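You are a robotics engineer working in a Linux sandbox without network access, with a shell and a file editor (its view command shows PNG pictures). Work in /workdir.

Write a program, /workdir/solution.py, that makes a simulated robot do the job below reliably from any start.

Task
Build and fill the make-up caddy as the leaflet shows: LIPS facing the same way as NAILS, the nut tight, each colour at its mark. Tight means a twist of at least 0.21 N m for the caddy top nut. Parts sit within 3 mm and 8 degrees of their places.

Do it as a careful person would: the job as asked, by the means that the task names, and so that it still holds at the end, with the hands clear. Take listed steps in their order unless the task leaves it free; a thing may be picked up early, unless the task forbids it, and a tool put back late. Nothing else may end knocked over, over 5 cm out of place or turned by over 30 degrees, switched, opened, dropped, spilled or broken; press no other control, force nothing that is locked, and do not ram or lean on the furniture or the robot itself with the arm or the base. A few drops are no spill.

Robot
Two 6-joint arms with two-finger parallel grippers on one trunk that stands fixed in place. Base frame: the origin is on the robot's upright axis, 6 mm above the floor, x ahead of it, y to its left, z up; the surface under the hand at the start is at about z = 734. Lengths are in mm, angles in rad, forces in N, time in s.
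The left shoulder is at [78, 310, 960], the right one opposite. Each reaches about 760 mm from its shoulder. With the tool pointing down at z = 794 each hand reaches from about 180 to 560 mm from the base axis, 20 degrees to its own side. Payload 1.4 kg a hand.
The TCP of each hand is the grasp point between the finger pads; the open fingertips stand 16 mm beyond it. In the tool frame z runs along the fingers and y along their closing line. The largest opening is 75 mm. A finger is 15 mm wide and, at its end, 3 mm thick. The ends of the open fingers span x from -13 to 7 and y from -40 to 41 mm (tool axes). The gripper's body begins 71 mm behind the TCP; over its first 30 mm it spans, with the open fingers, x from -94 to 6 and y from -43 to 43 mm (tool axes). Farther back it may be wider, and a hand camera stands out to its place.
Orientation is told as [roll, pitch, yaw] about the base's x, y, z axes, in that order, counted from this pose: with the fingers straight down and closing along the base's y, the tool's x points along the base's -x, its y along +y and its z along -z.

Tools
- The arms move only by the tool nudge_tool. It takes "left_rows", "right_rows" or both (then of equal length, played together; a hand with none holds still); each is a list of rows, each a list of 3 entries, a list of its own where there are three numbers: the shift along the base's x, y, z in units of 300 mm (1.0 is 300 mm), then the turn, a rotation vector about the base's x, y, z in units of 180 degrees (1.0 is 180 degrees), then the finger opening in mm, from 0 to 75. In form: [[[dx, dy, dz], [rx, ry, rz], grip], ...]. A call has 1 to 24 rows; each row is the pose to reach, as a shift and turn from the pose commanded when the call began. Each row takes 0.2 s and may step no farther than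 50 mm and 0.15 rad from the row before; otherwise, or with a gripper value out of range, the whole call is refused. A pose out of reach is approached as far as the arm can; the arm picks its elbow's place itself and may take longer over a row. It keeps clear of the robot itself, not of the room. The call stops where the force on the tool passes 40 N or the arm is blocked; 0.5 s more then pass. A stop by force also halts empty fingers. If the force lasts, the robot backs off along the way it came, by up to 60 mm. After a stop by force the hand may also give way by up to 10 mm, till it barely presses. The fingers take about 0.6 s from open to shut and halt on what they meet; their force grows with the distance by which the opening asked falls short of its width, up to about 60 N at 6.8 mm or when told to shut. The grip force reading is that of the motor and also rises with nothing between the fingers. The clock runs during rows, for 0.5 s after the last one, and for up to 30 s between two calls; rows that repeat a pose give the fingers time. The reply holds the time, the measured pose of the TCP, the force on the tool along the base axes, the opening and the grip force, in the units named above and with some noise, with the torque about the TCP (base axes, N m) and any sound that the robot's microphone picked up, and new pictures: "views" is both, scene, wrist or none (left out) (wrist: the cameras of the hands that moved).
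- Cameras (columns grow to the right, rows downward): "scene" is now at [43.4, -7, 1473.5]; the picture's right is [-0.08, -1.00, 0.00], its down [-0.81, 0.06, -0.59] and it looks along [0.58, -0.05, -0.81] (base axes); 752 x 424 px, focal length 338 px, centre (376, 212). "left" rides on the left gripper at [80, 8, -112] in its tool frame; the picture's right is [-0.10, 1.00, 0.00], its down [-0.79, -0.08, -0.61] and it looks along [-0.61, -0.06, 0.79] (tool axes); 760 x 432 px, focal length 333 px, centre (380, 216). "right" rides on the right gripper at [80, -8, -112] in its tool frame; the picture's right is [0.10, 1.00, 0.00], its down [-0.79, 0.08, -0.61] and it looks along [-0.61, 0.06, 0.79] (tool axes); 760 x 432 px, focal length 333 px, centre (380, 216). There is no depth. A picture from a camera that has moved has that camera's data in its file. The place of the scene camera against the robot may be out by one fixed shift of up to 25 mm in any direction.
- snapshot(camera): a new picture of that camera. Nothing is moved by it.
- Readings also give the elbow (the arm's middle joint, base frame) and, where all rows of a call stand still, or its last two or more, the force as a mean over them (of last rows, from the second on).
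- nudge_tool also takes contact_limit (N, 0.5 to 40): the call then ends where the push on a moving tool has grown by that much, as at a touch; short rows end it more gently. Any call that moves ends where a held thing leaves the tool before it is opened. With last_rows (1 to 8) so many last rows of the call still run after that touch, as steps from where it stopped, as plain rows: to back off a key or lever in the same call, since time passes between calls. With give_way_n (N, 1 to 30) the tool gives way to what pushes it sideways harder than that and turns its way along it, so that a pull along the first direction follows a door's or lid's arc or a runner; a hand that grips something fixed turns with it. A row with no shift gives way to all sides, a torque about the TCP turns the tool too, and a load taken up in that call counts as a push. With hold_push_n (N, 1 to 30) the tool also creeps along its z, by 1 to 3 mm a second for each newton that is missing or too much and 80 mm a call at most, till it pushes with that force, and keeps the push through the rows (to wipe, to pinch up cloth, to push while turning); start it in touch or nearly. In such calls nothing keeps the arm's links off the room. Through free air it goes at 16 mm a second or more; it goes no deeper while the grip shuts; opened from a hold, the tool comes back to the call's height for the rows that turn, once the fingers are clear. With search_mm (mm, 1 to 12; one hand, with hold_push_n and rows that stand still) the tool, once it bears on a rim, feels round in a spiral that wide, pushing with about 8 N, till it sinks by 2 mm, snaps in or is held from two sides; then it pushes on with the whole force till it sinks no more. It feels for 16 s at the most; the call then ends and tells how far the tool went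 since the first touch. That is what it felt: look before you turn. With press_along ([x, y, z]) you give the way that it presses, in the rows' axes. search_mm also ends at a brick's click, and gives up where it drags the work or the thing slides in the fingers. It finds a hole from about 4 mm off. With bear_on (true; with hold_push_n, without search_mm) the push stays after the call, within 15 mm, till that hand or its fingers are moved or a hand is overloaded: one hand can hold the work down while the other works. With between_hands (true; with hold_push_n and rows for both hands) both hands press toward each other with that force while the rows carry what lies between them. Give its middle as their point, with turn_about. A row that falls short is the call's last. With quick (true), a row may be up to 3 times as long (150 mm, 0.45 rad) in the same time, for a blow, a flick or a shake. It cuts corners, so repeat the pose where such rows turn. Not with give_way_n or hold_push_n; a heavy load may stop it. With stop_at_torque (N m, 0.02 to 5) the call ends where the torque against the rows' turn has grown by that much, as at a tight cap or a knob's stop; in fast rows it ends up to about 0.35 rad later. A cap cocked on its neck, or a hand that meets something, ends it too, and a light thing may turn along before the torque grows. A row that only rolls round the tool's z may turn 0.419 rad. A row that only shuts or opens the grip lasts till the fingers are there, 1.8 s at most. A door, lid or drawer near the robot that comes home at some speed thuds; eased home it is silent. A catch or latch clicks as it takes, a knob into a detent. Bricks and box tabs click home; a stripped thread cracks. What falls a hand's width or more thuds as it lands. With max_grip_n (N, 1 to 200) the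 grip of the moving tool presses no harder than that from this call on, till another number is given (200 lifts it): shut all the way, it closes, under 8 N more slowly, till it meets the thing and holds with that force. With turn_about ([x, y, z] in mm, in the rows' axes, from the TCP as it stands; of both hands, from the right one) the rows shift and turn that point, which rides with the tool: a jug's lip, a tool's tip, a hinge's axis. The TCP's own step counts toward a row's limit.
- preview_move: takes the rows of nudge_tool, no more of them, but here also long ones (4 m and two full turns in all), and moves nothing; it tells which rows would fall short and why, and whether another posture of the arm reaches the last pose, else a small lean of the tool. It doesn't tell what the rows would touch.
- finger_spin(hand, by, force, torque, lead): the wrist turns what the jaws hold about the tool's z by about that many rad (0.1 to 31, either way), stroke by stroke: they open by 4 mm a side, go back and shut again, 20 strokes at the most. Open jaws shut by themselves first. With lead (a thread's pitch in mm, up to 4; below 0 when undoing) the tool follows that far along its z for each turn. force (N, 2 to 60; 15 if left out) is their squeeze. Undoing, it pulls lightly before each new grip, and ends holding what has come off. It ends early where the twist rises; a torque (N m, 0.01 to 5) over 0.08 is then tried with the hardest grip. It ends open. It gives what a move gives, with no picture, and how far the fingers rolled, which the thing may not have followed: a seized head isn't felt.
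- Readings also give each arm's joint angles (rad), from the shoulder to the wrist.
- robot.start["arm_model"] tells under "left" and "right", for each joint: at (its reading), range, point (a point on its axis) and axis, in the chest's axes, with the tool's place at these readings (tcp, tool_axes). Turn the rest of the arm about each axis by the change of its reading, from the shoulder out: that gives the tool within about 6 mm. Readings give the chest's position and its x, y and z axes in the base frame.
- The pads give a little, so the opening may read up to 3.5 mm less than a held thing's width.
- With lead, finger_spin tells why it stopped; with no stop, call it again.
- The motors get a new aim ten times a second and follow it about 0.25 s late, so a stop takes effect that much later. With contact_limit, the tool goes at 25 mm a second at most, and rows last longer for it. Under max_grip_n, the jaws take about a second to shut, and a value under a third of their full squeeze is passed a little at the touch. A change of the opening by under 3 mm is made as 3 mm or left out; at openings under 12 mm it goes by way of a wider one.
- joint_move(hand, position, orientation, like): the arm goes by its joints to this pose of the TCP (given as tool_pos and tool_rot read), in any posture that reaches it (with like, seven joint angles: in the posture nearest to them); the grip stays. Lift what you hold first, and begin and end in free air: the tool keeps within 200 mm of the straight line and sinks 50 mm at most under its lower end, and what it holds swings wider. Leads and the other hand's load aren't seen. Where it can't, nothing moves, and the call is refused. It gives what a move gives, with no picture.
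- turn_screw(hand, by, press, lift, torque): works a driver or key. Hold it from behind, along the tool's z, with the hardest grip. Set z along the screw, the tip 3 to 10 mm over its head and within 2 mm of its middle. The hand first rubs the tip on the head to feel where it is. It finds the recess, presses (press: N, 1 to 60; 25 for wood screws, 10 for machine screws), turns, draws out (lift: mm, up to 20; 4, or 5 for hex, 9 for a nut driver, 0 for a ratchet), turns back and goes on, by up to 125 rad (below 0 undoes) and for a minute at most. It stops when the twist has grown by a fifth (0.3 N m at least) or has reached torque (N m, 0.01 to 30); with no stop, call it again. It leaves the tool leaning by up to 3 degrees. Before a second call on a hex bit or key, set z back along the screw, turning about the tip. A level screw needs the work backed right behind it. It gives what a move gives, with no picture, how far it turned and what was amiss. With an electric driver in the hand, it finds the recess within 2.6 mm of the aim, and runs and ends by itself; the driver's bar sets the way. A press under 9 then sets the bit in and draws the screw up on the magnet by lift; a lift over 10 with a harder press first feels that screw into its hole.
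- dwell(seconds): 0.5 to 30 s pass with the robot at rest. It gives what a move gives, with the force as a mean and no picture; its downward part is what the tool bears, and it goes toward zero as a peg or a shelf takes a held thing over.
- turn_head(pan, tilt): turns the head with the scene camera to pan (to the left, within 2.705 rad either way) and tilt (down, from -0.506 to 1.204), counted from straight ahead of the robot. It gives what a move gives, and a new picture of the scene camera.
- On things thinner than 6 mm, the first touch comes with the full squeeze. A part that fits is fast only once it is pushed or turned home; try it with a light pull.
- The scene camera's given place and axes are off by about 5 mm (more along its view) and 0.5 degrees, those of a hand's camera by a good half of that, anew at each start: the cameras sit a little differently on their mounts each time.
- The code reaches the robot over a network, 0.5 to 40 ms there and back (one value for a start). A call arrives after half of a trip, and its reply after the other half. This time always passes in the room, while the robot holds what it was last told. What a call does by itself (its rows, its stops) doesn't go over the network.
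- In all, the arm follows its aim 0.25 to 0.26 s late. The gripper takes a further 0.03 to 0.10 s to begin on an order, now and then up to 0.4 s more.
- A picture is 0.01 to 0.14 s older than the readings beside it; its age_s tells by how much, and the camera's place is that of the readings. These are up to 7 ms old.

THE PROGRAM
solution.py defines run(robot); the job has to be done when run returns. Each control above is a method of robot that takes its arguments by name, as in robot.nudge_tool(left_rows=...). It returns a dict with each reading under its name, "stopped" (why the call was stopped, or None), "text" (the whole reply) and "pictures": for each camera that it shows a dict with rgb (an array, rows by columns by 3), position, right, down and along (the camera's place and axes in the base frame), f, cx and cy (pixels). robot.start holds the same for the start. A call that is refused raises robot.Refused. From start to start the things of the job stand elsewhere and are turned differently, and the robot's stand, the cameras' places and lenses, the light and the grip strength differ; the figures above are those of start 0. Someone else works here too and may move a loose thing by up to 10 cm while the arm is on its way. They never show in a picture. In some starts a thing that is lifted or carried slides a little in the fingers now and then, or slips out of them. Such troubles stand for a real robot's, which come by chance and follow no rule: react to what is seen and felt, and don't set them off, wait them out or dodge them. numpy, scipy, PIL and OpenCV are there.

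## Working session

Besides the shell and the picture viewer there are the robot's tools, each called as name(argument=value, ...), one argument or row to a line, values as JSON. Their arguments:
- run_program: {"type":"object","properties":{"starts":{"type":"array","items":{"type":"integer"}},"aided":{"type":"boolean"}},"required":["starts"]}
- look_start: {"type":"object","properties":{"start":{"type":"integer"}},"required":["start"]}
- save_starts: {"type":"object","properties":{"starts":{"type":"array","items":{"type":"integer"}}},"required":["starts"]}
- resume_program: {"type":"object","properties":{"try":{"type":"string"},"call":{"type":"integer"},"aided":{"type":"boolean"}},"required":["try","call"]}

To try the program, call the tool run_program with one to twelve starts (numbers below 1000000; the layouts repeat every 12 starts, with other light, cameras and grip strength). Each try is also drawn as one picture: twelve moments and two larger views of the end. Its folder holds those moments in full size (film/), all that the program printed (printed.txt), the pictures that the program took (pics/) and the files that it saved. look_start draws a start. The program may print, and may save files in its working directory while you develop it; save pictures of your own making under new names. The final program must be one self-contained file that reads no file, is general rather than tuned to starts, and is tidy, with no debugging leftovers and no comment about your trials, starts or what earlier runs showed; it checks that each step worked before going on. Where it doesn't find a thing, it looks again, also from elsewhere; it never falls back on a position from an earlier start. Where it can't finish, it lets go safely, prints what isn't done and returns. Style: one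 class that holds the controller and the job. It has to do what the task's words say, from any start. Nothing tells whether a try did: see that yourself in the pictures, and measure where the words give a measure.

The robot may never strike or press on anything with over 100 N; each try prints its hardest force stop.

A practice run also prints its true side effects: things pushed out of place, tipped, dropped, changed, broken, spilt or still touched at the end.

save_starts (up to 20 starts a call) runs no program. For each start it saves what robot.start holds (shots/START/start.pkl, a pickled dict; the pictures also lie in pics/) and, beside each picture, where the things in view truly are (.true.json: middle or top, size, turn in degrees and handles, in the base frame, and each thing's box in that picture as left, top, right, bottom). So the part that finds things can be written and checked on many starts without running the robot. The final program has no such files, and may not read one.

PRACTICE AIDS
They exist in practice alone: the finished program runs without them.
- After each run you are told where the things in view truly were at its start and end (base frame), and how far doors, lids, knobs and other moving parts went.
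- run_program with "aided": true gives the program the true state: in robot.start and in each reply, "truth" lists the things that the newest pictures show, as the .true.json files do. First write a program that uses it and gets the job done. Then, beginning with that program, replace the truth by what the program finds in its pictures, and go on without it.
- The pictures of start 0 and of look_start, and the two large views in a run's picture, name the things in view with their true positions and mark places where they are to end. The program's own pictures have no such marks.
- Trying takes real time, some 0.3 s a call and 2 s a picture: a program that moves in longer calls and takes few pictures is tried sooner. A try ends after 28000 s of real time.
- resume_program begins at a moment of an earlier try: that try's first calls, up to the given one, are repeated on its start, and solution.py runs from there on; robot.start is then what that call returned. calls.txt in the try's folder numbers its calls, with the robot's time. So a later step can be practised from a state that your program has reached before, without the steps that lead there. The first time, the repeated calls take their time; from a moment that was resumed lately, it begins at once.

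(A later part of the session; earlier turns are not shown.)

```bash
cd /workdir; ls; ls dev dev/src; wc dev/src/*
```

```text
__pycache__
dev
pics
runs
shots
solution.py
start0
v
dev:
arm.pkl
b.sh
ck.py
core.py
e1.py
e2.py
e3.py
e4.py
e5.py
e6.py
ed.py
exlib.py
g1.py
g10.py
g2.py
g3.py
g4.py
g5.py
g6.py
g7.py
g8.py
g9.py
gf.py
h.sh
h1.py
h2.py
k1.py
kin.py
lint.py
m1.py
mont.py
mounts.pkl
nm.sh
o.sh
ov.py
rp.py
sh.py
src
src_018
src_020
src_021
src_022
src_024
src_027
src_031
src_032
t1.py
t10.py
t11.py
t12.py
t13.py
t14.py
t15.py
t16.py
t17.py
t18.py
t19.py
t2.py
t20.py
t21.py
t22.py
t23.py
t24.py
t25.py
t26.py
t27.py
t28.py
t29.py
t3.py
t30.py
t31.pkl
t31.py
t32.pkl
t32.py
t33.py
t34.py
t35.py
t36.py
t4.py
t5.pkl
t5.py
t6.py
t7.py
t8.py
t9.py
tr.py
u.sh
w.sh
x1.py
x2.py
x3.py
x4.py
x5.py

dev/src:
p1.py
p2.py
p3.py
p4.py
p5.py
p6.py
p7.py
p8.py
p9.py
wrap.py
   220   1253   8652 dev/src/p1.py
   298   2339  16229 dev/src/p2.py
   303   2040  16721 dev/src/p3.py
   605   3810  33894 dev/src/p4.py
   209   1467  12660 dev/src/p5.py
   220   1387  11830 dev/src/p6.py
   102    643   5704 dev/src/p7.py
    83    497   4721 dev/src/p8.py
   296   1720  15667 dev/src/p9.py
    96    851   7030 dev/src/wrap.py
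  2432  16007 133108 total
```

```bash
cd /workdir; cat dev/b.sh dev/h.sh dev/w.sh dev/nm.sh; cat dev/src/p9.py
```

```text
#!/bin/bash
# b.sh [final]
cd /workdir; cat dev/src/p[0-9].py > dev/core.py; if [ "$1" = final ]; then cp dev/core.py solution.py; else cat dev/core.py dev/src/wrap.py $@ > solution.py; fi; python3 -m py_compile solution.py
#!/bin/bash
# h.sh run [from to]: harness digest
W=130 /workdir/dev/w.sh $1 ${2:-70} ${3:-9999} '^!!|DROP|TAKE|TOOK|SETDOWN|SETBACK|GAVEUP|hunt.*True|SITS|DRAG|DISL|HANDED|MEETING' | grep -v "'heard'\|slipped out" | sed -E 's/(TOOK [A-Za-z]+) .*/\1/; s/(HANDED [A-Za-z]+ \[[^]]*\]).*/\1/; s/(MEETING [0-9.inf]+).*(True|False).*/\1 \2/; s/(SITS .*(True|False)) .*/\1/; s/divider/dv/; s/([0-9])\.[0-9]?([] ]|$)/\1\2/g; s/(tilt [0-9]+) tilt ([0-9]+) .*/\1 g\2/; s/ yaw / y/; s/ tilt / t/' | awk '{printf "%s%s", (/DROP/?"\n":" "), $0}'; echo
#!/bin/bash
# w.sh run from to [pattern]
awk -v a=$2 -v b=$3 '{n=($1=="!!")?$2:substr($1,2); if (n+0>=a && n+0<=b) print}' /workdir/runs/$1/out.txt | grep -E "${4:-^!!|\] [A-Zh]}" | sed -E 's/ t[0-9]+\]/]/; s/ +/ /g; s/\[ /[/g; s/ \]/]/g' | cut -c1-${W:-150}
#!/bin/bash
# nm.sh RUN : near misses
cd /workdir; for d in runs/$1_start*; do r=${d#runs/}; echo "== $r hovers $(grep -c HOVER $d/out.txt) takes $(grep -c TAKE $d/out.txt) base $(grep -c 'TAKE base' $d/out.txt) upsets $(grep -c UPSET $d/out.txt) $(grep 'RESISTS True' $d/out.txt | sed -E 's/.*, ([0-9.]+)\].*/twist \1/')"; W=${W:-140} dev/w.sh $r 0 9999 '^!!|SETBACK|LOST|RESTAGE |TOOK False|SITS.*False|INSERTED.*False|DISLODGE' | grep -v 'the torque' | head -${N:-12}; done

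    # ------------------------------------------------------------ setbacks

    def free_spots(self, thing, stances):
        """Poses for a thing on bare table, the handiest first."""
        radius, boxes, table = thing.shape.size / 2, self.obstacles(without=[thing]), self.pose(self.table)
        disc = np.c_[level(np.vstack([ring(radius - 5), ring(radius / 2)]), 12), np.zeros(32)]
        left, right = (self.place_of(tray)[Y] for tray in self.trays)

        def cost(spot):
            crowded = norm(spot[:3, 3] - self.place_of(self.base)) < 155 + radius
            return (min(abs(norm(spot[:2, 3] - arm.shoulder.pose[:2, 3]) - 380) for arm in self.arms)
                    + 0.3 * norm(spot[:3, 3] - self.place_of(thing)) + 100 * crowded
                    - 8 * box_distance(boxes, shift(z=18) @ spot, disc))

        spots = [table @ shift(x, y) for x, y in product(range(270, 601, 30), np.arange(right, left, 30))]
        spots = sorted((spot for spot in spots if box_distance(boxes, spot, disc) > 11), key=cost)
        rests = [shift(*-apply(stance, thing.shape.centre)[:2]) @ resting(thing.shape, stance) for stance in stances]
        return [spot @ turn(Z, yaw * DEG) @ rest
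                for spot, yaw, rest in product(spots[:6] + spots[6::1 + len(spots) // 16], range(0, 360, 20), rests)]

    def landing(self, thing, spot, hold):
        """The tool's pose for letting go at a spot. The nut may tip the last bit, to keep the hand off the table."""
        pose = spot @ hold
        if thing is self.nut and tilt_of(pose @ DOWN) > 30 * DEG:
            righting = 13 * DEG * unit(np.cross(UP, pose[:3, Z]))
            pose = shift(z=2) @ turn_about(apply(spot, thing.shape.centre), righting) @ pose
        tips = apply(pose, level(rectangle(11, min(thing.shape.size, 80), 1.5), 16))
        return shift(z=max(0.0, self.place_of(self.table)[Z] + 2 - tips[:, Z].min())) @ pose

    def landings(self, arm, thing, hold, width, spots):
        """The spots where a thing can be let go from a hold, as (cost, number), the best first."""
        boxes, poses = self.obstacles(without=[thing]), [self.landing(thing, spot, hold) for spot in spots]
        costs = [(self.effort(arm, pose, boxes, min(width + 12, 75)) + 2 * k / len(spots), k)
                 for k, pose in enumerate(poses)
                 if pose[Z, Z] < -0.35 and self.solve(arm, shift(z=30) @ pose, 0.1) is not None
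                 and (width < 65 or has_fallen(spots[k]))]
        return sorted(entry for entry in costs if entry[0] < math.inf)

    def set_down(self, arm, spots):
        """Puts the held thing down on the handiest of the spots. Tells whether one was in reach."""
        thing = arm.held
        options = self.landings(arm, thing, inverse(thing.pose), arm.gap, spots)
        if not options:
            return False
        spot = spots[options[0][1]]

        def over(height):
            return self.column(arm, self.landing(thing, spot, inverse(thing.pose)), [height])[0]

        self.engage(arm)
        self.travel(arm, over(25))
        self.watch(arm)
        self.glide(arm, [over(6)])
        self.settle(arm, over(6), 1.5)
        self.watch(arm)
        self.work(arm, spot[:3, 3], [(over(0), -1.8 * UP, 14)])
        self.release(arm, self.table, spot, arm.grasp.width + 12, 2)
        thing.found = False
        return True

    def lose(self, thing):
        """Notes that a thing must be looked for, round the place where it was last held."""
        if thing.parent is not self.table:
            thing.area = self.place_of(thing), 220
        thing.found = thing.known = False
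        self.put(thing, self.table, self.pose(thing), spread(np.zeros(6)))

    def free_hands(self):
        for arm in self.arms:
            thing = arm.held
            if thing and not self.holds(arm):
                arm.held, arm.droop = None, np.zeros(6)
                self.lose(thing)
                self.relax(arm)
                self.grip(arm, arm.grasp.width + 10)
                self.rise(arm, 25)
            elif thing:
                attitude = shift(*-thing.pose[:3, 3]) @ thing.pose
                as_held = [pointing((0, 0, 0), 0, tilt * DEG) @ attitude for tilt in (0, 30, 55)]
                if not any(self.set_down(arm, self.free_spots(thing, stances))
                           for stances in ([IDENTITY], lying(thing.kind), as_held)):
                    raise RuntimeError("there is no place to set it down")

    def meeting(self, giver, step):
        """The best pose for offering a held divider to the other hand, with that hand's grasp."""
        taker, hold, boxes = self.other(giver), inverse(step.thing.pose), self.obstacles()
        options = [(self.way_in(step, [(grasp.cost, taker, grasp)]).cost, grasp)
                   for grasp in second_grasps(giver.grasp.pose)]
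        options, best = sorted(options, key=lambda option: option[0])[:12], Record(cost=math.inf)

        def cost(arm, pose):
            across = 4 * max(0.0, arm.side * pose[Y, Z] + 0.6)
            return across + sum(self.effort(arm, pose @ shift(z=-back), boxes, 75) for back in (0, 60))

        for x, z, yaw, lean, roll in product((380, 450), (170, 230), range(0, 360, 20), *2 * [range(-60, 61, 20)]):
            pose = self.pose(self.table) @ shift(x, 0, z) @ turn(Z, yaw * DEG)
            pose = pose @ turn(X, lean * DEG) @ turn(Y, roll * DEG) @ shift(z=-45)
            offering = cost(giver, pose @ hold) if giver.side * (pose @ hold)[Y, Z] < 0 else math.inf
            for more, grasp in options if offering < best.cost else ():
                total = offering + min(more, 20) - min(options[0][0], 20) + cost(taker, pose @ grasp.pose)
                if total < best.cost:
                    best = Record(cost=total, pose=pose, grasp=grasp, fits=more < math.inf)
        return best

    def hand_over(self, giver, step):
        """Passes a divider held by its edges to the other hand. Tells whether that can now put it in."""
        thing, taker, way = step.thing, self.other(giver), self.meeting(giver, step)
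        if way.cost == math.inf or not self.travel(giver, way.pose @ inverse(thing.pose)):
            return False
        self.watch(giver, both=True)
        taker.busy = True
        self.grip(taker, 36)
        if not self.travel(taker, self.pose(thing) @ way.grasp.pose @ shift(z=-60)):
            return False
        for back in (40, 0):
            self.watch(giver, both=True)
            pose = self.pose(thing) @ way.grasp.pose @ shift(z=-back)
            self.glide(taker, [pose])
            self.settle(taker, pose, 2.0)
        self.watch(giver, both=True)
        self.clasp(taker, thing, way.grasp)
        keeper, idle = (taker, giver) if self.holds(taker) else (giver, taker)
        self.rehang(thing, keeper.tool)
        idle.held = None
        self.grip(idle, idle.grasp.width + 30)
        self.glide(idle, [self.leaned(idle, self.pose(idle.tool) @ shift(z=-55), margin=0.03)])
        return keeper is taker and way.fits

    def pass_in(self, arm, step, grasp):
        """Takes a fallen divider by its edges and has the other hand put it in. Tells whether it sits."""
        if not self.take(arm, step.thing, grasp):
            return False
        self.lift(arm)
        return self.hand_over(arm, step) and self.insert(self.other(arm), step, step.seats[0]) and self.sits(step)

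    def helps(self, step, spot, at_once):
        """Whether a part at a spot could be righted further or, if it stands, be taken (to its seat at once)."""
        picks = self.picks(step.thing, spot)
        if has_fallen(spot) and step.thing in self.dividers:
            return any(can_pass(grasp) for _, _, grasp in picks[:5])
        if has_fallen(spot):
            return sum(tilt_of(grasp.pose @ DOWN) < tilt_of(spot) - 35 * DEG for _, _, grasp in picks) > 3
        if at_once:
            return self.way_in(step, picks).cost < 2 * AWKWARD
        return any(cost < 1.5 * AWKWARD for cost, _, _ in picks)

    def way_in(self, step, picks):
        goals = [self.pose(step.holder) @ seat for seat in step.seats]
        return self.plan(picks, goals, self.obstacles(without=[step.thing]), step.thing.kind)

    def restage(self, step, picks):
        """Moves a part to where it can be taken in a better way. Tells whether there is such a place."""
        thing, distinct = step.thing, {}
        for cost, arm, grasp in picks:
            distinct.setdefault((arm.name, grasp.width, *grasp.pose[:3, :3].round(2).flat), (cost, arm, grasp))
        fallen = has_fallen(self.pose(thing))
        for stances in ([IDENTITY], lying(thing.kind), [DOWN] * (thing is self.nut))[:3 if fallen else 1]:
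            spots, ways = self.free_spots(thing, stances), {}
            options = ([(cost + more, number, arm, grasp)
                        for more, number in self.landings(arm, thing, grasp.pose, grasp.width, spots)]
                       for cost, arm, grasp in distinct.values())
            for _, number, arm, grasp in sorted(sum(islice(filter(None, options), 25), []), key=lambda way: way[0]):
                ways.setdefault(number, (arm, grasp))
            for at_once, (number, (arm, grasp)) in product((True, False)[:1 + fallen], islice(ways.items(), 80)):
                if self.helps(step, spots[number], at_once):
                    if self.take(arm, thing, grasp):
                        self.lift(arm)
                        self.set_down(arm, spots[number:number + 1])
                    return True
        return False

    def shove(self, thing):
        """Draws a part that cannot be gripped to where it can, or topples it. Tells whether there is a way to."""
        pose, boxes, balls = self.pose(thing), self.obstacles(without=[thing]), shape_balls(thing.shape)
        top = np.r_[apply(pose, thing.shape.centre)[:2], self.top_of(thing)]
        tools = [(arm, pointing(top, yaw * DEG, tilt * DEG) @ shift(-2, 0, -16), tilt / 30)
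                 for arm, yaw, tilt in product(self.arms, range(0, 360, 20), range(-30, 61, 15))]
        room, best = min(5.0, box_distance(boxes, shift(z=8) @ pose, balls) - 1), Record(gain=len(self.picks(thing)))
        for way in np.vstack([ring(distance, corners=12) for distance in (35, 80)]):
            moves = [shift(*share * way) for share in np.linspace(0, 1, 5)]
            if min(box_distance(boxes, shift(z=8) @ move @ pose, balls) for move in moves) > room:
                costs = [cost + sum(self.effort(arm, move @ tool, boxes, 0) for move in moves[::2])
                         for arm, tool, cost in tools]
                toppling = abs(unit(way) @ pose[:2, Y]) > 0.85 and thing in self.dividers and has_fallen(pose)
                gain = len(self.picks(thing, moves[-1] @ pose)) + toppling if min(costs) < math.inf else 0
                if gain > best.gain:
                    best = Record(gain=gain, start=tools[np.argmin(costs)][:2], move=moves[-1])
        if hasattr(best, "move"):
            self.drag(*best.start, thing, best.move)
        return hasattr(best, "move")

    def drag(self, arm, tool, thing, move):
        """Presses the shut fingertips on a thing and slides it along."""
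        tip = apply(tool, 16 * UP)
        self.engage(arm)
        self.grip(arm, 0)
        if self.travel(arm, *self.column(arm, tool, [15])):
            self.glide(arm, [shift(z=4) @ tool])
            self.work(arm, tip, [(tool, -3 * UP, 8), (move @ tool, -3 * UP + 2 * unit(move[:3, 3]), 16)])
            self.relax(arm)
            self.rise(arm, 30)

    def dislodge(self, thing):
        """Shoves a part that no grip suits, or turns the base under it. It is then looked for afresh."""
        centre = apply(self.pose(thing), thing.shape.centre)
        thing.duds += 3 * [centre]
        moved = self.shove(thing) or self.support(thing, centre[None])[0] == BASE_TOP and self.turn_base(QUARTER)
        self.lose(thing)
        if not moved:
            raise RuntimeError("it cannot be taken where it seems to be")

    # ------------------------------------------------------------ the job

    def sits(self, step):
        """Checks by eye that a part is in its seat; if it is not seen there at all, it counts as fallen."""
        thing, arm, seen = step.thing, next(arm for arm in self.arms if arm.busy), False
        views = [(arm, None, 0), (self.other(arm), None, 0), *product([arm], (0, 100, -100), (0, 60, -60))]
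        for eye, aside, yaw in views:
            if aside is None or self.point_at(arm, (self.pose(thing) @ shift(y=aside))[:3, 3], 170, yaw * DEG):
                self.loosen(thing, spread([1, 1, 2, 0.04, 0.04, 0.02]) * (aside is not None))
                self.look(eye)
                self.locate(self.base)
                thing.pose[Z, 3] = max(thing.pose[Z, 3], step.seats[0][Z, 3])
                seen |= self.in_sight(thing)
                if (self.in_sight(thing) and self.is_near(step, 2.5, 2.8)
                        and not edge_on(thing, thing.fit.pose, 0.15 if aside else 0.3)):
                    return True
        if not seen:
            self.lose(thing)
        return False

    def attempt(self, step, last):
        """Tries a step once, or prepares it. Tells whether the step is done."""
        thing = step.thing
        self.free_hands()
        self.locate(self.base)
        self.locate(thing)
        picks = self.picks(thing)
        way = self.way_in(step, picks)
        awkward = picks and way.cost > picks[0][0] + AWKWARD
        if awkward and not (last or has_fallen(self.pose(thing))) and self.bring_base():
            return False
        if way.cost > 3 * AWKWARD:
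            for _, arm, grasp in picks:
                if can_pass(grasp):
                    return self.pass_in(arm, step, grasp)
            if self.restage(step, picks):
                return False
        if way.cost == math.inf:
            self.dislodge(thing)
            return False
        on_post = thing is self.nut and thing.parent is self.base
        if not self.take(way.arm, thing, way.grasp):
            return False
        if not on_post:
            self.lift(way.arm)
        if thing is self.nut:
            return (on_post or self.start_nut(way.arm, step)) and self.tighten(way.arm, step) and self.sits(step)
        return self.insert(way.arm, step, step.seats[way.goal]) and self.sits(step)

    def complete(self, step):
        troubles = []
        for count in range(40):
            try:
                step.done = self.attempt(step, count % 4 == 3)
            except RuntimeError as trouble:
                troubles.append(str(trouble))
                if troubles.count(str(trouble)) > 5:
                    raise RuntimeError(f"{step.thing.name}: {trouble}") from None
            if step.done:
                return
        raise RuntimeError(f"the {step.thing.name} could not be put in")

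    def run(self):
        try:
            self.survey()
            self.steps = self.list_steps()
            self.bring_base()
            for step in self.steps:
                self.complete(step)
            print("The caddy is built and filled.")
        except (RuntimeError, self.robot.Refused) as trouble:
            missing = ", ".join(step.thing.name for step in self.steps if not step.done)
            print(f"Stopped: {trouble}. Not done: {missing or 'all steps'}.")
        try:
            self.free_hands()
            for arm in self.arms:
                if arm.busy:
                    self.park(arm)
        except (RuntimeError, self.robot.Refused) as trouble:
            print(f"The hands could not be cleared: {trouble}.")


def run(robot):
    CaddyBuilder(robot).run()
```

```bash
cd /workdir; cat dev/src/p6.py dev/src/p7.py
```

```text
    # ------------------------------------------------------------ fine moves

    def commands_for(self, arm, poses):
        commands = [None if pose is None else self.solve(arm, pose, -0.04) for pose in poses]
        if any(q is None for q in commands):
            raise RuntimeError("a place is out of reach")
        return [np.clip(q, *JOINT_RANGE) for q in commands]

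    def push(self, arm, point, force, twist=0.0):
        """What must be added to the command for the tool to bear on a point with a force and a twist about z."""
        wrench = adjoint(arm.shoulder.pose).T @ np.r_[force, np.cross(point, force) + 1000 * twist * UP]
        return wrench @ arm_jacobian(arm.side, self.true_joints(arm)) / 1000 / JOINT_STIFFNESS

    def glide(self, arm, poses, step=6.0):
        """Moves slowly through poses, leading each joint by its friction."""
        path = [arm.q + arm.droop]
        for q in self.commands_for(arm, poses):
            path += self.ramp(arm, path[-1], q, step)
        lead = JOINT_FRICTION * np.tanh((path[-1] - path[0]) / 0.005)
        commands = self.ramp(arm, arm.command, path[1] + lead, 20) + [q + lead for q in path[2:] + path[-1:] * 2]
        return self.play(arm, commands + path[-1:])

    def shake(self, arm, command, strength=2.2, rows=16):
        """Comes to rest on a command with a fading shake, which frees the joints of their friction."""
        swings = [strength * (1 - i / rows) * (-1) ** (i // 2) for i in range(rows + 1)]
        commands = [command + swing * TREMBLE for swing in swings]
        return self.play(arm, self.ramp(arm, arm.command, commands[0], 25) + commands[1:])

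    def settle(self, arm, pose, tolerance, tries=2):
        """Brings the tool to a nearby pose as exactly as the readings tell. Tells whether nothing holds it up."""
        for _ in range(tries):
            miss = to_twist(inverse(pose) @ self.pose(arm.tool))
            if norm(miss * [1, 1, 0.6, 60, 60, 60]) < tolerance:
                break
            self.shake(arm, *self.commands_for(arm, [pose]))
            if self.place_of(arm.tool)[Z] > pose[Z, 3] + 9:
                return False
            arm.droop = np.clip(0.3 * arm.droop + 0.7 * (arm.command - arm.q), -0.05, 0.05)
        return True

    def work(self, arm, point, stages, twist=0.0):
        """Goes through stages (tool pose, force on point, rows), trembling to keep the joints free."""
        path = [arm.command]
        for pose, force, rows in stages:
            goal = self.commands_for(arm, [pose])[0] + self.push(arm, point, force, twist)
            goal = np.clip(goal, JOINT_RANGE[0] + 0.012, JOINT_RANGE[1] - 0.012)
            path += list(np.linspace(path[-1], goal, 1 + max(rows, len(self.ramp(arm, path[-1], goal, 20))))[1:])
        return self.play(arm, [q + (-1) ** (i // 2) * TREMBLE for i, q in enumerate(path[1:-1])] + path[-1:])

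    def column(self, arm, pose, heights):
        """Poses straight over a pose, leaned where the reach requires it."""
        return [self.leaned(arm, shift(z=height) @ pose, margin=0.03) for height in heights]

    def rise(self, arm, height):
        return self.glide(arm, self.column(arm, self.pose(arm.tool), np.linspace(0, height, 6)[1:]), 9)

    def relax(self, arm):
        """Commands the arm to where it is, so that it bears on nothing."""
        self.restate(arm)
        self.play(arm, self.ramp(arm, arm.command, arm.q, 8))

    # ------------------------------------------------------------ taking and letting go

    def top_of(self, thing):
        return apply(self.pose(thing), thing.shape.coarse.points)[:, Z].max()

    def headroom(self, arm, pose, thing):
        """How far the tool must rise from a pose for the fingers to be over a thing."""
        return self.top_of(thing) + 14 - apply(pose, hand_balls(arm.side, 40)[:FINGERTIPS, :3])[:, Z].min()

    def nearest_arm(self, point):
        return min(self.arms, key=lambda arm: norm(point - arm.shoulder.pose[:3, 3]))

    def has_moved(self, thing, before, limit):
        points = thing.shape.coarse.points if thing is not self.nut else thing.shape.centre[None]
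        return not thing.found or norm(apply(self.pose(thing), points) - apply(before, points), axis=1).max() > limit

    def take(self, arm, thing, grasp):
        """Goes over a thing, looks again, lowers the hand and grips. Tells whether it is held."""
        thing.misses.append((arm, grasp.pose))
        self.engage(arm)
        self.grip(arm, grasp.opening)
        before, (pose, _) = self.pose(thing), self.grasp_pose(arm, thing, self.pose(thing) @ grasp.pose, 0.08)
        height = self.headroom(arm, pose, thing)
        if not self.travel(arm, *self.column(arm, pose, [height + 10])):
            return False
        descent = np.linspace(height, 12 * is_snug(grasp), 6)[1:]
        for heights, tolerance, tries in (([height], 2.0, 2), (descent, 2.5, 4)):
            self.look(arm)
            pose, _ = self.grasp_pose(arm, thing, self.pose(thing) @ grasp.pose, 0.0)
            if pose is None or self.has_moved(thing, before, 10):
                return False
            poses = self.column(arm, pose, heights)
            self.glide(arm, poses)
            free = self.settle(arm, poses[-1], tolerance, tries)
        self.look(arm)
        if not free or self.has_moved(thing, before, 12):
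            arm.droop = np.zeros(6)
            self.rise(arm, height)
            return False
        if is_snug(grasp):
            self.straddle(arm, self.pose(thing) @ grasp.pose, self.obstacles(without=[thing]))
        self.clasp(arm, thing, grasp)
        if not self.holds(arm):
            self.release(arm, self.table, before, grasp.opening, 5)
            return False
        thing.misses.pop()
        return True

    def straddle(self, arm, pose, boxes):
        """Lowers the fingers round a flat thing that all but fills them: first one, which nudges its edge."""
        _, side, rolled = self.best_roll(arm, pose, boxes)
        tip, outward = np.array([0, 37.5 * side, 15]), side * pose[:3, Y]
        self.work(arm, pose[:3, 3], [(shift(*4 * outward + 9 * UP) @ rolled, 0 * UP, 10)])
        inward = shift(*-3 * outward) @ self.bear_down(arm, shift(*4 * outward) @ rolled, tip, 0 * UP)
        self.work(arm, apply(pose, tip), [(inward @ rolled, -0.6 * UP - 0.8 * outward, 12)])
        self.bear_down(arm, inward @ pose, 15 * UP, -0.5 * outward)

    def bear_down(self, arm, pose, tip, push):
        """Bears down ever harder on a point of the tool, unless it gets below its place. Gives how it has sunk."""
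        for force in (1.2, 2.5, 4):
            self.work(arm, apply(pose, tip), [(pose, push - force * UP, 12)])
            sunk = apply(pose, tip)[Z] - apply(self.pose(arm.tool), tip)[Z]
            if sunk > 2:
                break
        return shift(z=-np.clip(sunk, 0, 4))

    def clasp(self, arm, thing, grasp):
        """Shuts the fingers on a thing, which centres it between them."""
        arm.held, arm.grasp = thing, grasp
        self.rehang(thing, arm.tool)
        self.grip(arm, 0)
        thing.pose = shift(y=-(thing.pose @ grasp.pose)[Y, 3]) @ thing.pose
        self.loosen(thing, spread([0.7, 0.5, 0.7, 0.02, 0.015, 0.02], grasp.pose))

    @staticmethod
    def holds(arm):
        return abs(arm.gap - arm.grasp.width + 1) < 3.2

    def release(self, arm, holder, pose, opening, doubt):
        """Lets go of the held thing, which is then near pose on holder, and lifts the hand clear."""
        thing = arm.held
        self.relax(arm)
        self.unclasp(arm, holder, pose, opening, doubt)
        arm.droop = np.zeros(6)
        self.rise(arm, self.headroom(arm, self.pose(arm.tool), thing))

    def unclasp(self, arm, holder, pose, opening, doubt):
        thing, arm.held = arm.held, None
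        self.grip(arm, opening)
        rise, lean = (0.5, 0.003) if holder is self.table else (2.0, 0.02)
        self.put(thing, holder, pose, spread([doubt, doubt, rise, lean, lean, 0.02 + 2 * doubt / thing.shape.size]))
        thing.area = pose[:3, 3], 170

    # ------------------------------------------------------------ the base

    def drag_route(self, place):
        """Places along which the base can slide to place past the trays, or None."""
        pose = self.pose(self.base)
        boxes = self.obstacles(without=self.riders(self.base))
        rim = shape_balls(self.base.shape)[self.base.shape.coarse.points[:, Z] < 3] + [0, 0, 10, 0]
        start, routes = pose[:2, 3], []
        for via in np.vstack([(start + place) / 2] + [ring(radius, *start, corners=24) for radius in (50, 100, 150)]):
            legs = (start, via), (via, place)
            route = np.vstack([np.linspace(a, b, 2 + int(norm(b - a) / 22))[1:] for a, b in legs])
            room = np.array([box_distance(boxes, shift(*point - start) @ pose, rim, 28) for point in route])
            if min(room) > min(5.0, box_distance(boxes, pose, rim) - 1):
                routes.append((norm(via - start) + norm(place - via) + 0.3 * np.sum((28 - room) ** 2), route))
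        return min(routes, key=lambda route: route[0])[1] if routes else None

    def slide_base(self, poses):
        """Slides the base by its post through poses, bearing part of its weight. Tells whether it got hold of it."""
        riders = self.riders(self.base)
        way = self.plan(self.picks(self.base), poses[-1:], self.obstacles(without=riders))
        if way.cost == math.inf or not self.take(way.arm, self.base, way.grasp):
            return False
        arm, pull = way.arm, np.zeros(3)
        hold = inverse(poses[0]) @ self.pose(arm.tool)
        for goal in poses[1:] + poses[-1:] * 2:
            aim = self.leaned(arm, goal @ hold, margin=0.0, most=3)
            force = np.r_[pull[:2], 2.1 + 0.4 * len(riders)]
            if aim is None or not self.work(arm, goal[:3, 3], [(aim, force, 5)], pull[2]):
                break
            now = self.pose(arm.tool) @ inverse(hold)
            pull += np.r_[0.2 * (goal[:2, 3] - now[:2, 3]), 5 * wrap(yaw_of(goal) - yaw_of(now))]
            pull = np.clip(pull, [-10, -10, -1], [10, 10, 1])
        post = self.pose(arm.tool) @ inverse(hold) @ shift(z=hold[Z, 3])
        self.release(arm, self.table, self.on_table(post), 45, 5)
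        self.point_at(arm, self.place_of(self.base), 190)
        self.look(arm)
        return True

    def turn_base(self, angle):
        parts = np.linspace(0, angle, 2 + int(abs(angle) / 0.25))
        return self.tier.parent is not self.base and self.slide_base([self.pose(self.base) @ turn(Z, a) for a in parts])

    def bring_base(self):
        """Slides the base within reach of both hands and turns it to suit the work. Tells whether it moved."""
        before = self.pose(self.base)
        for _ in range(8 if self.tier.parent is not self.base else 0):
            self.locate(self.base)
            pose = self.pose(self.base)
            route = self.work_route()
            if route is not None:
                self.slide_base([pose] + [shift(*point - pose[:2, 3]) @ pose for point in route])
                continue
            angle = self.best_turn([step for step in self.steps if not step.done])
            if abs(angle) < 5 * DEG:
                break
            self.turn_base(angle / math.ceil(abs(angle) / (100 * DEG)))
        return self.has_moved(self.base, before, 10)

    def locate(self, thing):
        """Makes sure that a thing's place is known, if need be by a search with either hand."""
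        if not (thing.found if thing is self.base else self.is_certain(thing)):
            arm = self.nearest_arm(thing.area[0])
            if not self.search(arm, [thing]) and not self.search(self.other(arm), [thing]):
                thing.duds = []
                raise RuntimeError(f"the {thing.name} was not found again")


    # ------------------------------------------------------------ putting parts in

    def offset(self, step):
        """The twist from the nearest of a step's seats to its part."""
        pose = self.relative(step.holder, step.thing)
        return min((to_twist(inverse(seat) @ pose) for seat in step.seats), key=lambda twist: norm(twist[3:]))

    def is_near(self, step, aside, above):
        offset = self.offset(step)
        return norm(offset[:2]) < aside and -4 < offset[Z] < above and norm(offset[3:5]) < 7 * DEG

    def entry(self, step, seat, *where):
        """The tool's pose that has the held part in an entry pose."""
        return self.pose(step.holder) @ seat @ entry_pose(step.thing.kind, *where) @ inverse(step.thing.pose)

    def watch(self, arm, both=False):
        """Looks at the held part and at the base."""
        if not self.holds(arm):
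            raise RuntimeError("it slipped out of the fingers")
        self.loosen(arm.held, spread([0.2, 0.1, 0.2, 0.004, 0.008, 0.004], arm.grasp.pose))
        self.loosen(self.base, spread([0.3, 0.3, 0, 0, 0, 0.003]))
        for each in [arm, self.other(arm)][:1 + both]:
            self.look(each)

    def lift(self, arm):
        """Lifts the held thing clear, making up for how far the arm sags under it."""
        goal = self.place_of(arm.tool)[Z] + (42 if arm.held is self.tier else 30)
        for _ in range(3):
            self.rise(arm, goal - self.place_of(arm.tool)[Z])
            if self.place_of(arm.tool)[Z] > goal - 7:
                break
            arm.droop = np.clip(arm.command - arm.q, -0.05, 0.05)
        self.watch(arm)

    def approach(self, arm, pose):
        """Stops high over a tool pose for a look. A divider is turned so that the other hand sees its face."""
        eye, boxes, flat = inverse(self.pose(self.other(arm).camera)), self.obstacles(arm), arm.held in self.dividers
        height = max(map(self.top_of, self.riders(self.base))) + 12 - (pose @ arm.held.pose)[Z, 3]
        for yaw in (0, 30, -30, 50, -50, 75, -75) if height > 15 else ():
            high = self.leaned(arm, shift(z=height) @ turn_about(pose[:3, 3], yaw * DEG * UP) @ pose)
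            if (high is not None and not (flat and edge_on(arm.held, eye @ high @ arm.held.pose, 0.45))
                    and box_distance(boxes, high, self.load_balls(arm)) > 5):
                self.travel(arm, high)
                self.watch(arm, both=flat)
                return

    def hover(self, arm, step, seat, signs, tolerance):
        """Brings the held part just over the mouth of its seat. Tells whether it got there."""
        self.locate(self.base)
        self.engage(arm)
        depth, before = ENTRIES[step.thing.kind][0], self.pose(self.base)
        self.approach(arm, self.entry(step, seat, signs, depth + 32))
        if self.has_moved(self.base, before, 12):
            return False
        arrived = self.travel(arm, self.leaned(arm, self.entry(step, seat, signs, depth + 32, 0, 1), margin=0.03))
        self.watch(arm, both=True)
        if not arrived or self.has_moved(self.base, before, 12):
            return False
        self.glide(arm, [self.entry(step, seat, signs, depth + 6, 1, 1)])
        for _ in range(3):
            self.settle(arm, self.entry(step, seat, signs, depth + 5, 1, 1), tolerance)
            self.watch(arm, both=step.thing is self.tier)
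            aim = self.entry(step, seat, signs, depth + 5, 1, 1) @ step.thing.pose
            if norm(self.place_of(step.thing)[:2] - aim[:2, 3]) < tolerance:
                break
        return self.base.found

    def press_home(self, arm, step, seat, force):
        """Presses the held part down into its seat, rocking it all round."""
        pose, point = self.entry(step, seat, (0, 0), 0), self.place_of(step.thing)
        stages = [(pose, np.r_[way, -force], 4) for way in ring(1.5, corners=4)]
        self.work(arm, point, stages + [(pose, -force * UP, 4), (pose, -2 * UP, 4)])

    def insert(self, arm, step, seat):
        """Leads the held part into its seat, corner first, and presses it home. Tells whether it was left there."""
        depth, corner, _, _, nudge = ENTRIES[step.thing.kind]
        for attempt in range(6):
            corners = self.corners(arm, step.thing.kind, self.pose(step.holder) @ seat, inverse(step.thing.pose),
                                   arm.gap, self.obstacles())
            signs = np.array(corners[attempt % len(corners)][1])
            if not self.hover(arm, step, seat, signs, 1.5):
                continue
            axes = self.pose(step.holder) @ seat
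            aside = axes[:3, :2] @ (signs * nudge)
            stages = [((depth - 3, 1, 1), -1.2 * UP, 10), ((depth - 4, 0, 1), aside - 1.5 * UP, 14),
                      ((depth - 6, 0, 0), aside - 2 * UP, 14), ((0, 0, 0), -3 * UP, 10)]
            self.work(arm, apply(axes, np.r_[signs * corner, depth]),
                      [(self.entry(step, seat, signs, *place), force, rows) for place, force, rows in stages])
            for force, aside, above in ((6, 2.5, 2.2), (14, 3.5, 5.5)):
                if self.holds(arm) and self.is_near(step, 5, depth - 3):
                    self.press_home(arm, step, seat, force)
                if self.holds(arm):
                    self.watch(arm)
                if self.is_near(step, aside, above) or not self.holds(arm):
                    self.release(arm, step.holder, self.pose(step.holder) @ seat, arm.grasp.width + 10, 0.4)
                    return True
                if not self.is_near(step, 4, depth - 3):
                    break
            self.relax(arm)
            self.rise(arm, depth + 15 - self.offset(step)[Z])
        return False
```

```bash
cd /workdir; dev/w.sh 035_start98 700 800 '.' | grep -v "^\[[0-9]*\] \(nudge\|snap\)" | cut -c1-170 | head -70
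```

```text
[700] glide [-2.8 1. -12.3] [-0.1 1.2 0.1]
[701] glide [-0.7 -0.2 -0.2] [-0.1 0.1 0.]
[702] . r yellow varnish q0.70 e0.72 p0.75 sh0.70 s2.2 d3.0 r0.5 
[702] . r teal varnish q0.77 e0.79 p0.76 sh0.65 s2.1 d0.6 r0.7 
[702] . r blue varnish q0.64 e0.67 p0.83 sh0.73 s2.9 d0.9 r0.2 
[702] . r green varnish q0.88 e0.88 p0.80 sh0.64 s1.1 d0.3 r1.0 
[702] WATCH [167.4 -272.1 25.3] [0.1 0.5 -21.7] inhand [-6.8 -0.1 0.5 0.8 -0.9 1.1] 15.7
[702] HOVER green varnish [-1 -1]
[704] . r tier q0.95 e0.97 p0.84 sh1.00 s2.1 d6.0 r0.5 
[704] . r green varnish q0.87 e0.88 p0.81 sh0.64 s1.1 d0.3 r0.2 
[704] . r yellow varnish q0.25 e0.26 p0.87 sh1.00 s1.6 d1.4 r0.2 BAD
[704] . r orange lipstick q0.94 e0.97 p0.92 sh0.40 s2.5 d2.3 r0.1 
[704] . r nut q0.91 e0.92 p0.96 sh0.91 s1.2 d0.2 r0.6 
[704] . r yellow varnish q0.81 e0.85 p0.88 sh1.00 s3.3 d6.2 r1.7 
[704] WATCH [-1.6 0.3 128.6] [0.4 0.3 0.9] inhand [-7. -0. 0.8 0.8 -0.7 1.2] 15.7
[706] . r base q0.51 e0.53 p0.84 sh0.18 s2.0 d2.1 r0.4 BAD
[706] . r tier q0.95 e0.95 p0.97 sh1.00 s1.1 d3.2 r0.3 
[706] . r green varnish q0.90 e0.90 p0.81 sh0.64 s0.6 d0.1 r0.2 
[706] . r divider q0.95 e0.98 p0.96 sh0.29 s2.7 d2.1 r0.2 
[706] . r yellow varnish q0.82 e0.84 p0.93 sh1.00 s1.7 d0.6 r0.2 
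[706] . r orange lipstick q0.81 e0.82 p0.97 sh0.74 s1.4 d0.4 r0.0 
[706] . r brown lipstick q0.89 e0.89 p0.87 sh0.34 s0.3 d0.1 r0.0 
[706] . r base q0.74 e0.74 p0.84 sh0.18 s1.0 d0.3 r0.5 
[707] . l base q0.92 e0.94 p0.98 sh0.69 s2.1 d4.0 r0.3 
[707] . l divider q0.57 e0.58 p0.99 sh0.68 s1.1 d3.3 r0.0 
[707] . l divider q0.81 e0.81 p0.99 sh0.70 s0.2 d0.1 r0.0 
[707] . l yellow varnish q0.87 e0.89 p0.90 sh1.00 s2.4 d1.5 r0.3 
[707] . l teal varnish q0.66 e0.81 p0.93 sh1.00 s6.1 d4.5 r0.6 
[707] . l orange lipstick q0.88 e0.90 p0.96 sh1.00 s2.1 d0.6 r0.1 
[707] . l brown lipstick q0.77 e0.78 p0.95 sh1.00 s1.6 d0.3 r0.1 
[707] . l blue varnish q0.83 e0.83 p0.97 sh0.86 s0.8 d0.3 r0.1 
[707] . l divider q0.83 e0.83 p0.99 sh0.51 s1.3 d0.5 r0.1 
[707] . l green varnish q0.97 e0.97 p0.96 sh0.52 s0.9 d0.2 r0.1 
[707] . l beige lipstick q0.90 e0.91 p0.94 sh0.77 s1.2 d0.2 r0.1 
[707] . l purple lipstick q0.74 e0.74 p0.94 sh0.74 s0.7 d0.2 r0.0 
[707] . l red lipstick q0.80 e0.80 p0.93 sh0.67 s0.5 d0.1 r0.0 
[707] . l divider q0.98 e0.98 p0.97 sh0.42 s0.6 d1.3 r2.0 
[707] WATCH [-0.5 3.9 62.] [6.5 -8.3 0.3] inhand [-7.1 -0.1 0.8 0.8 -0.8 1.4] 15.7
[708] glide [-1.8 -0.1 4.9] [0.3 -0.3 0.]
[709] shake [-2. 0.1 4.3] [-0. -0.4 0.3] [-2.7 -3.8 -3.1 -10.2 -1.3 2.3]
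[710] shake [2. -2.1 1.7] [0.2 -0. -0.4] [2.7 -4.2 -0.3 -11.3 0.1 -0.7]
[711] . r base q0.44 e0.45 p0.58 sh0.17 s1.7 d2.6 r0.2 BAD
[711] . r divider q0.90 e0.95 p0.99 sh0.54 s3.4 d3.6 r0.2 
[711] . r green varnish q0.84 e0.85 p0.56 sh0.54 s1.3 d0.4 r0.3 
[711] . r yellow varnish q0.79 e0.80 p0.95 sh1.00 s1.6 d0.7 r0.3 
[711] . r orange lipstick q0.76 e0.77 p0.97 sh0.72 s1.1 d0.2 r0.1 
[711] . r brown lipstick q0.83 e0.83 p0.86 sh0.35 s0.7 d0.1 r0.0 
[711] . r base q0.27 e0.64 p0.19 sh0.20 s1.5 d0.7 r0.6 BAD
[711] WATCH [3.8 3.3 25.5] [7.1 -7.6 -0.6] inhand [-7.2 -0. 0.9 1. -1. 1.4] 15.7
[711] DROP green varnish 20 48
[714] WORK False [-12.1 -7.6 2.4] [5.6 -5. -0.2] F [0.6, 0.8, -0.9]
[717] glide [-1.4 1.3 -2.5] [-0.3 0.2 0.2]
[717] INSERTED green varnish True
[718] . r base q0.63 e0.64 p0.78 sh0.17 s1.6 d1.2 r1.1 
[718] . r tier q0.94 e0.95 p0.97 sh1.00 s1.2 d2.5 r0.2 
[718] . r divider q0.78 e0.91 p0.98 sh0.47 s5.7 d1.2 r1.1 
[718] . r green varnish q0.11 e0.19 p0.50 sh0.75 s2.5 d3.0 r2.6 BAD
[718] . r brown lipstick q0.69 e0.70 p0.94 sh0.68 s1.7 d1.2 r0.1 
[718] . r yellow varnish q0.83 e0.84 p0.93 sh1.00 s1.2 d0.4 r0.1 
[718] . r orange lipstick q0.81 e0.82 p0.96 sh0.73 s0.5 d0.1 r0.0 
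[718] . r green varnish q0.15 e0.17 p0.56 sh0.75 s2.4 d3.0 r2.4 BAD
[719] . l base q0.87 e0.93 p0.97 sh0.68 s4.0 d1.2 r0.2 
[719] . l divider q0.55 e0.56 p0.99 sh0.68 s1.1 d3.2 r0.6 
[719] . l divider q0.82 e0.82 p0.99 sh0.70 s0.3 d0.0 r0.0 
[719] . l yellow varnish q0.89 e0.89 p0.89 sh1.00 s0.4 d0.1 r0.0 
[719] . l green varnish q0.69 e0.72 p0.97 sh0.75 s2.6 d1.9 r2.8 
[719] . l teal varnish q0.81 e0.82 p0.93 sh1.00 s1.9 d0.5 r0.0 
[719] . l orange lipstick q0.92 e0.92 p0.96 sh1.00 s0.4 d0.0 r0.0 
[719] . l brown lipstick q0.82 e0.82 p0.94 sh1.00 s1.1 d0.1 r0.0 
[719] . l blue varnish q0.82 e0.82 p0.97 sh0.86 s0.4 d0.1 r0.1 
```

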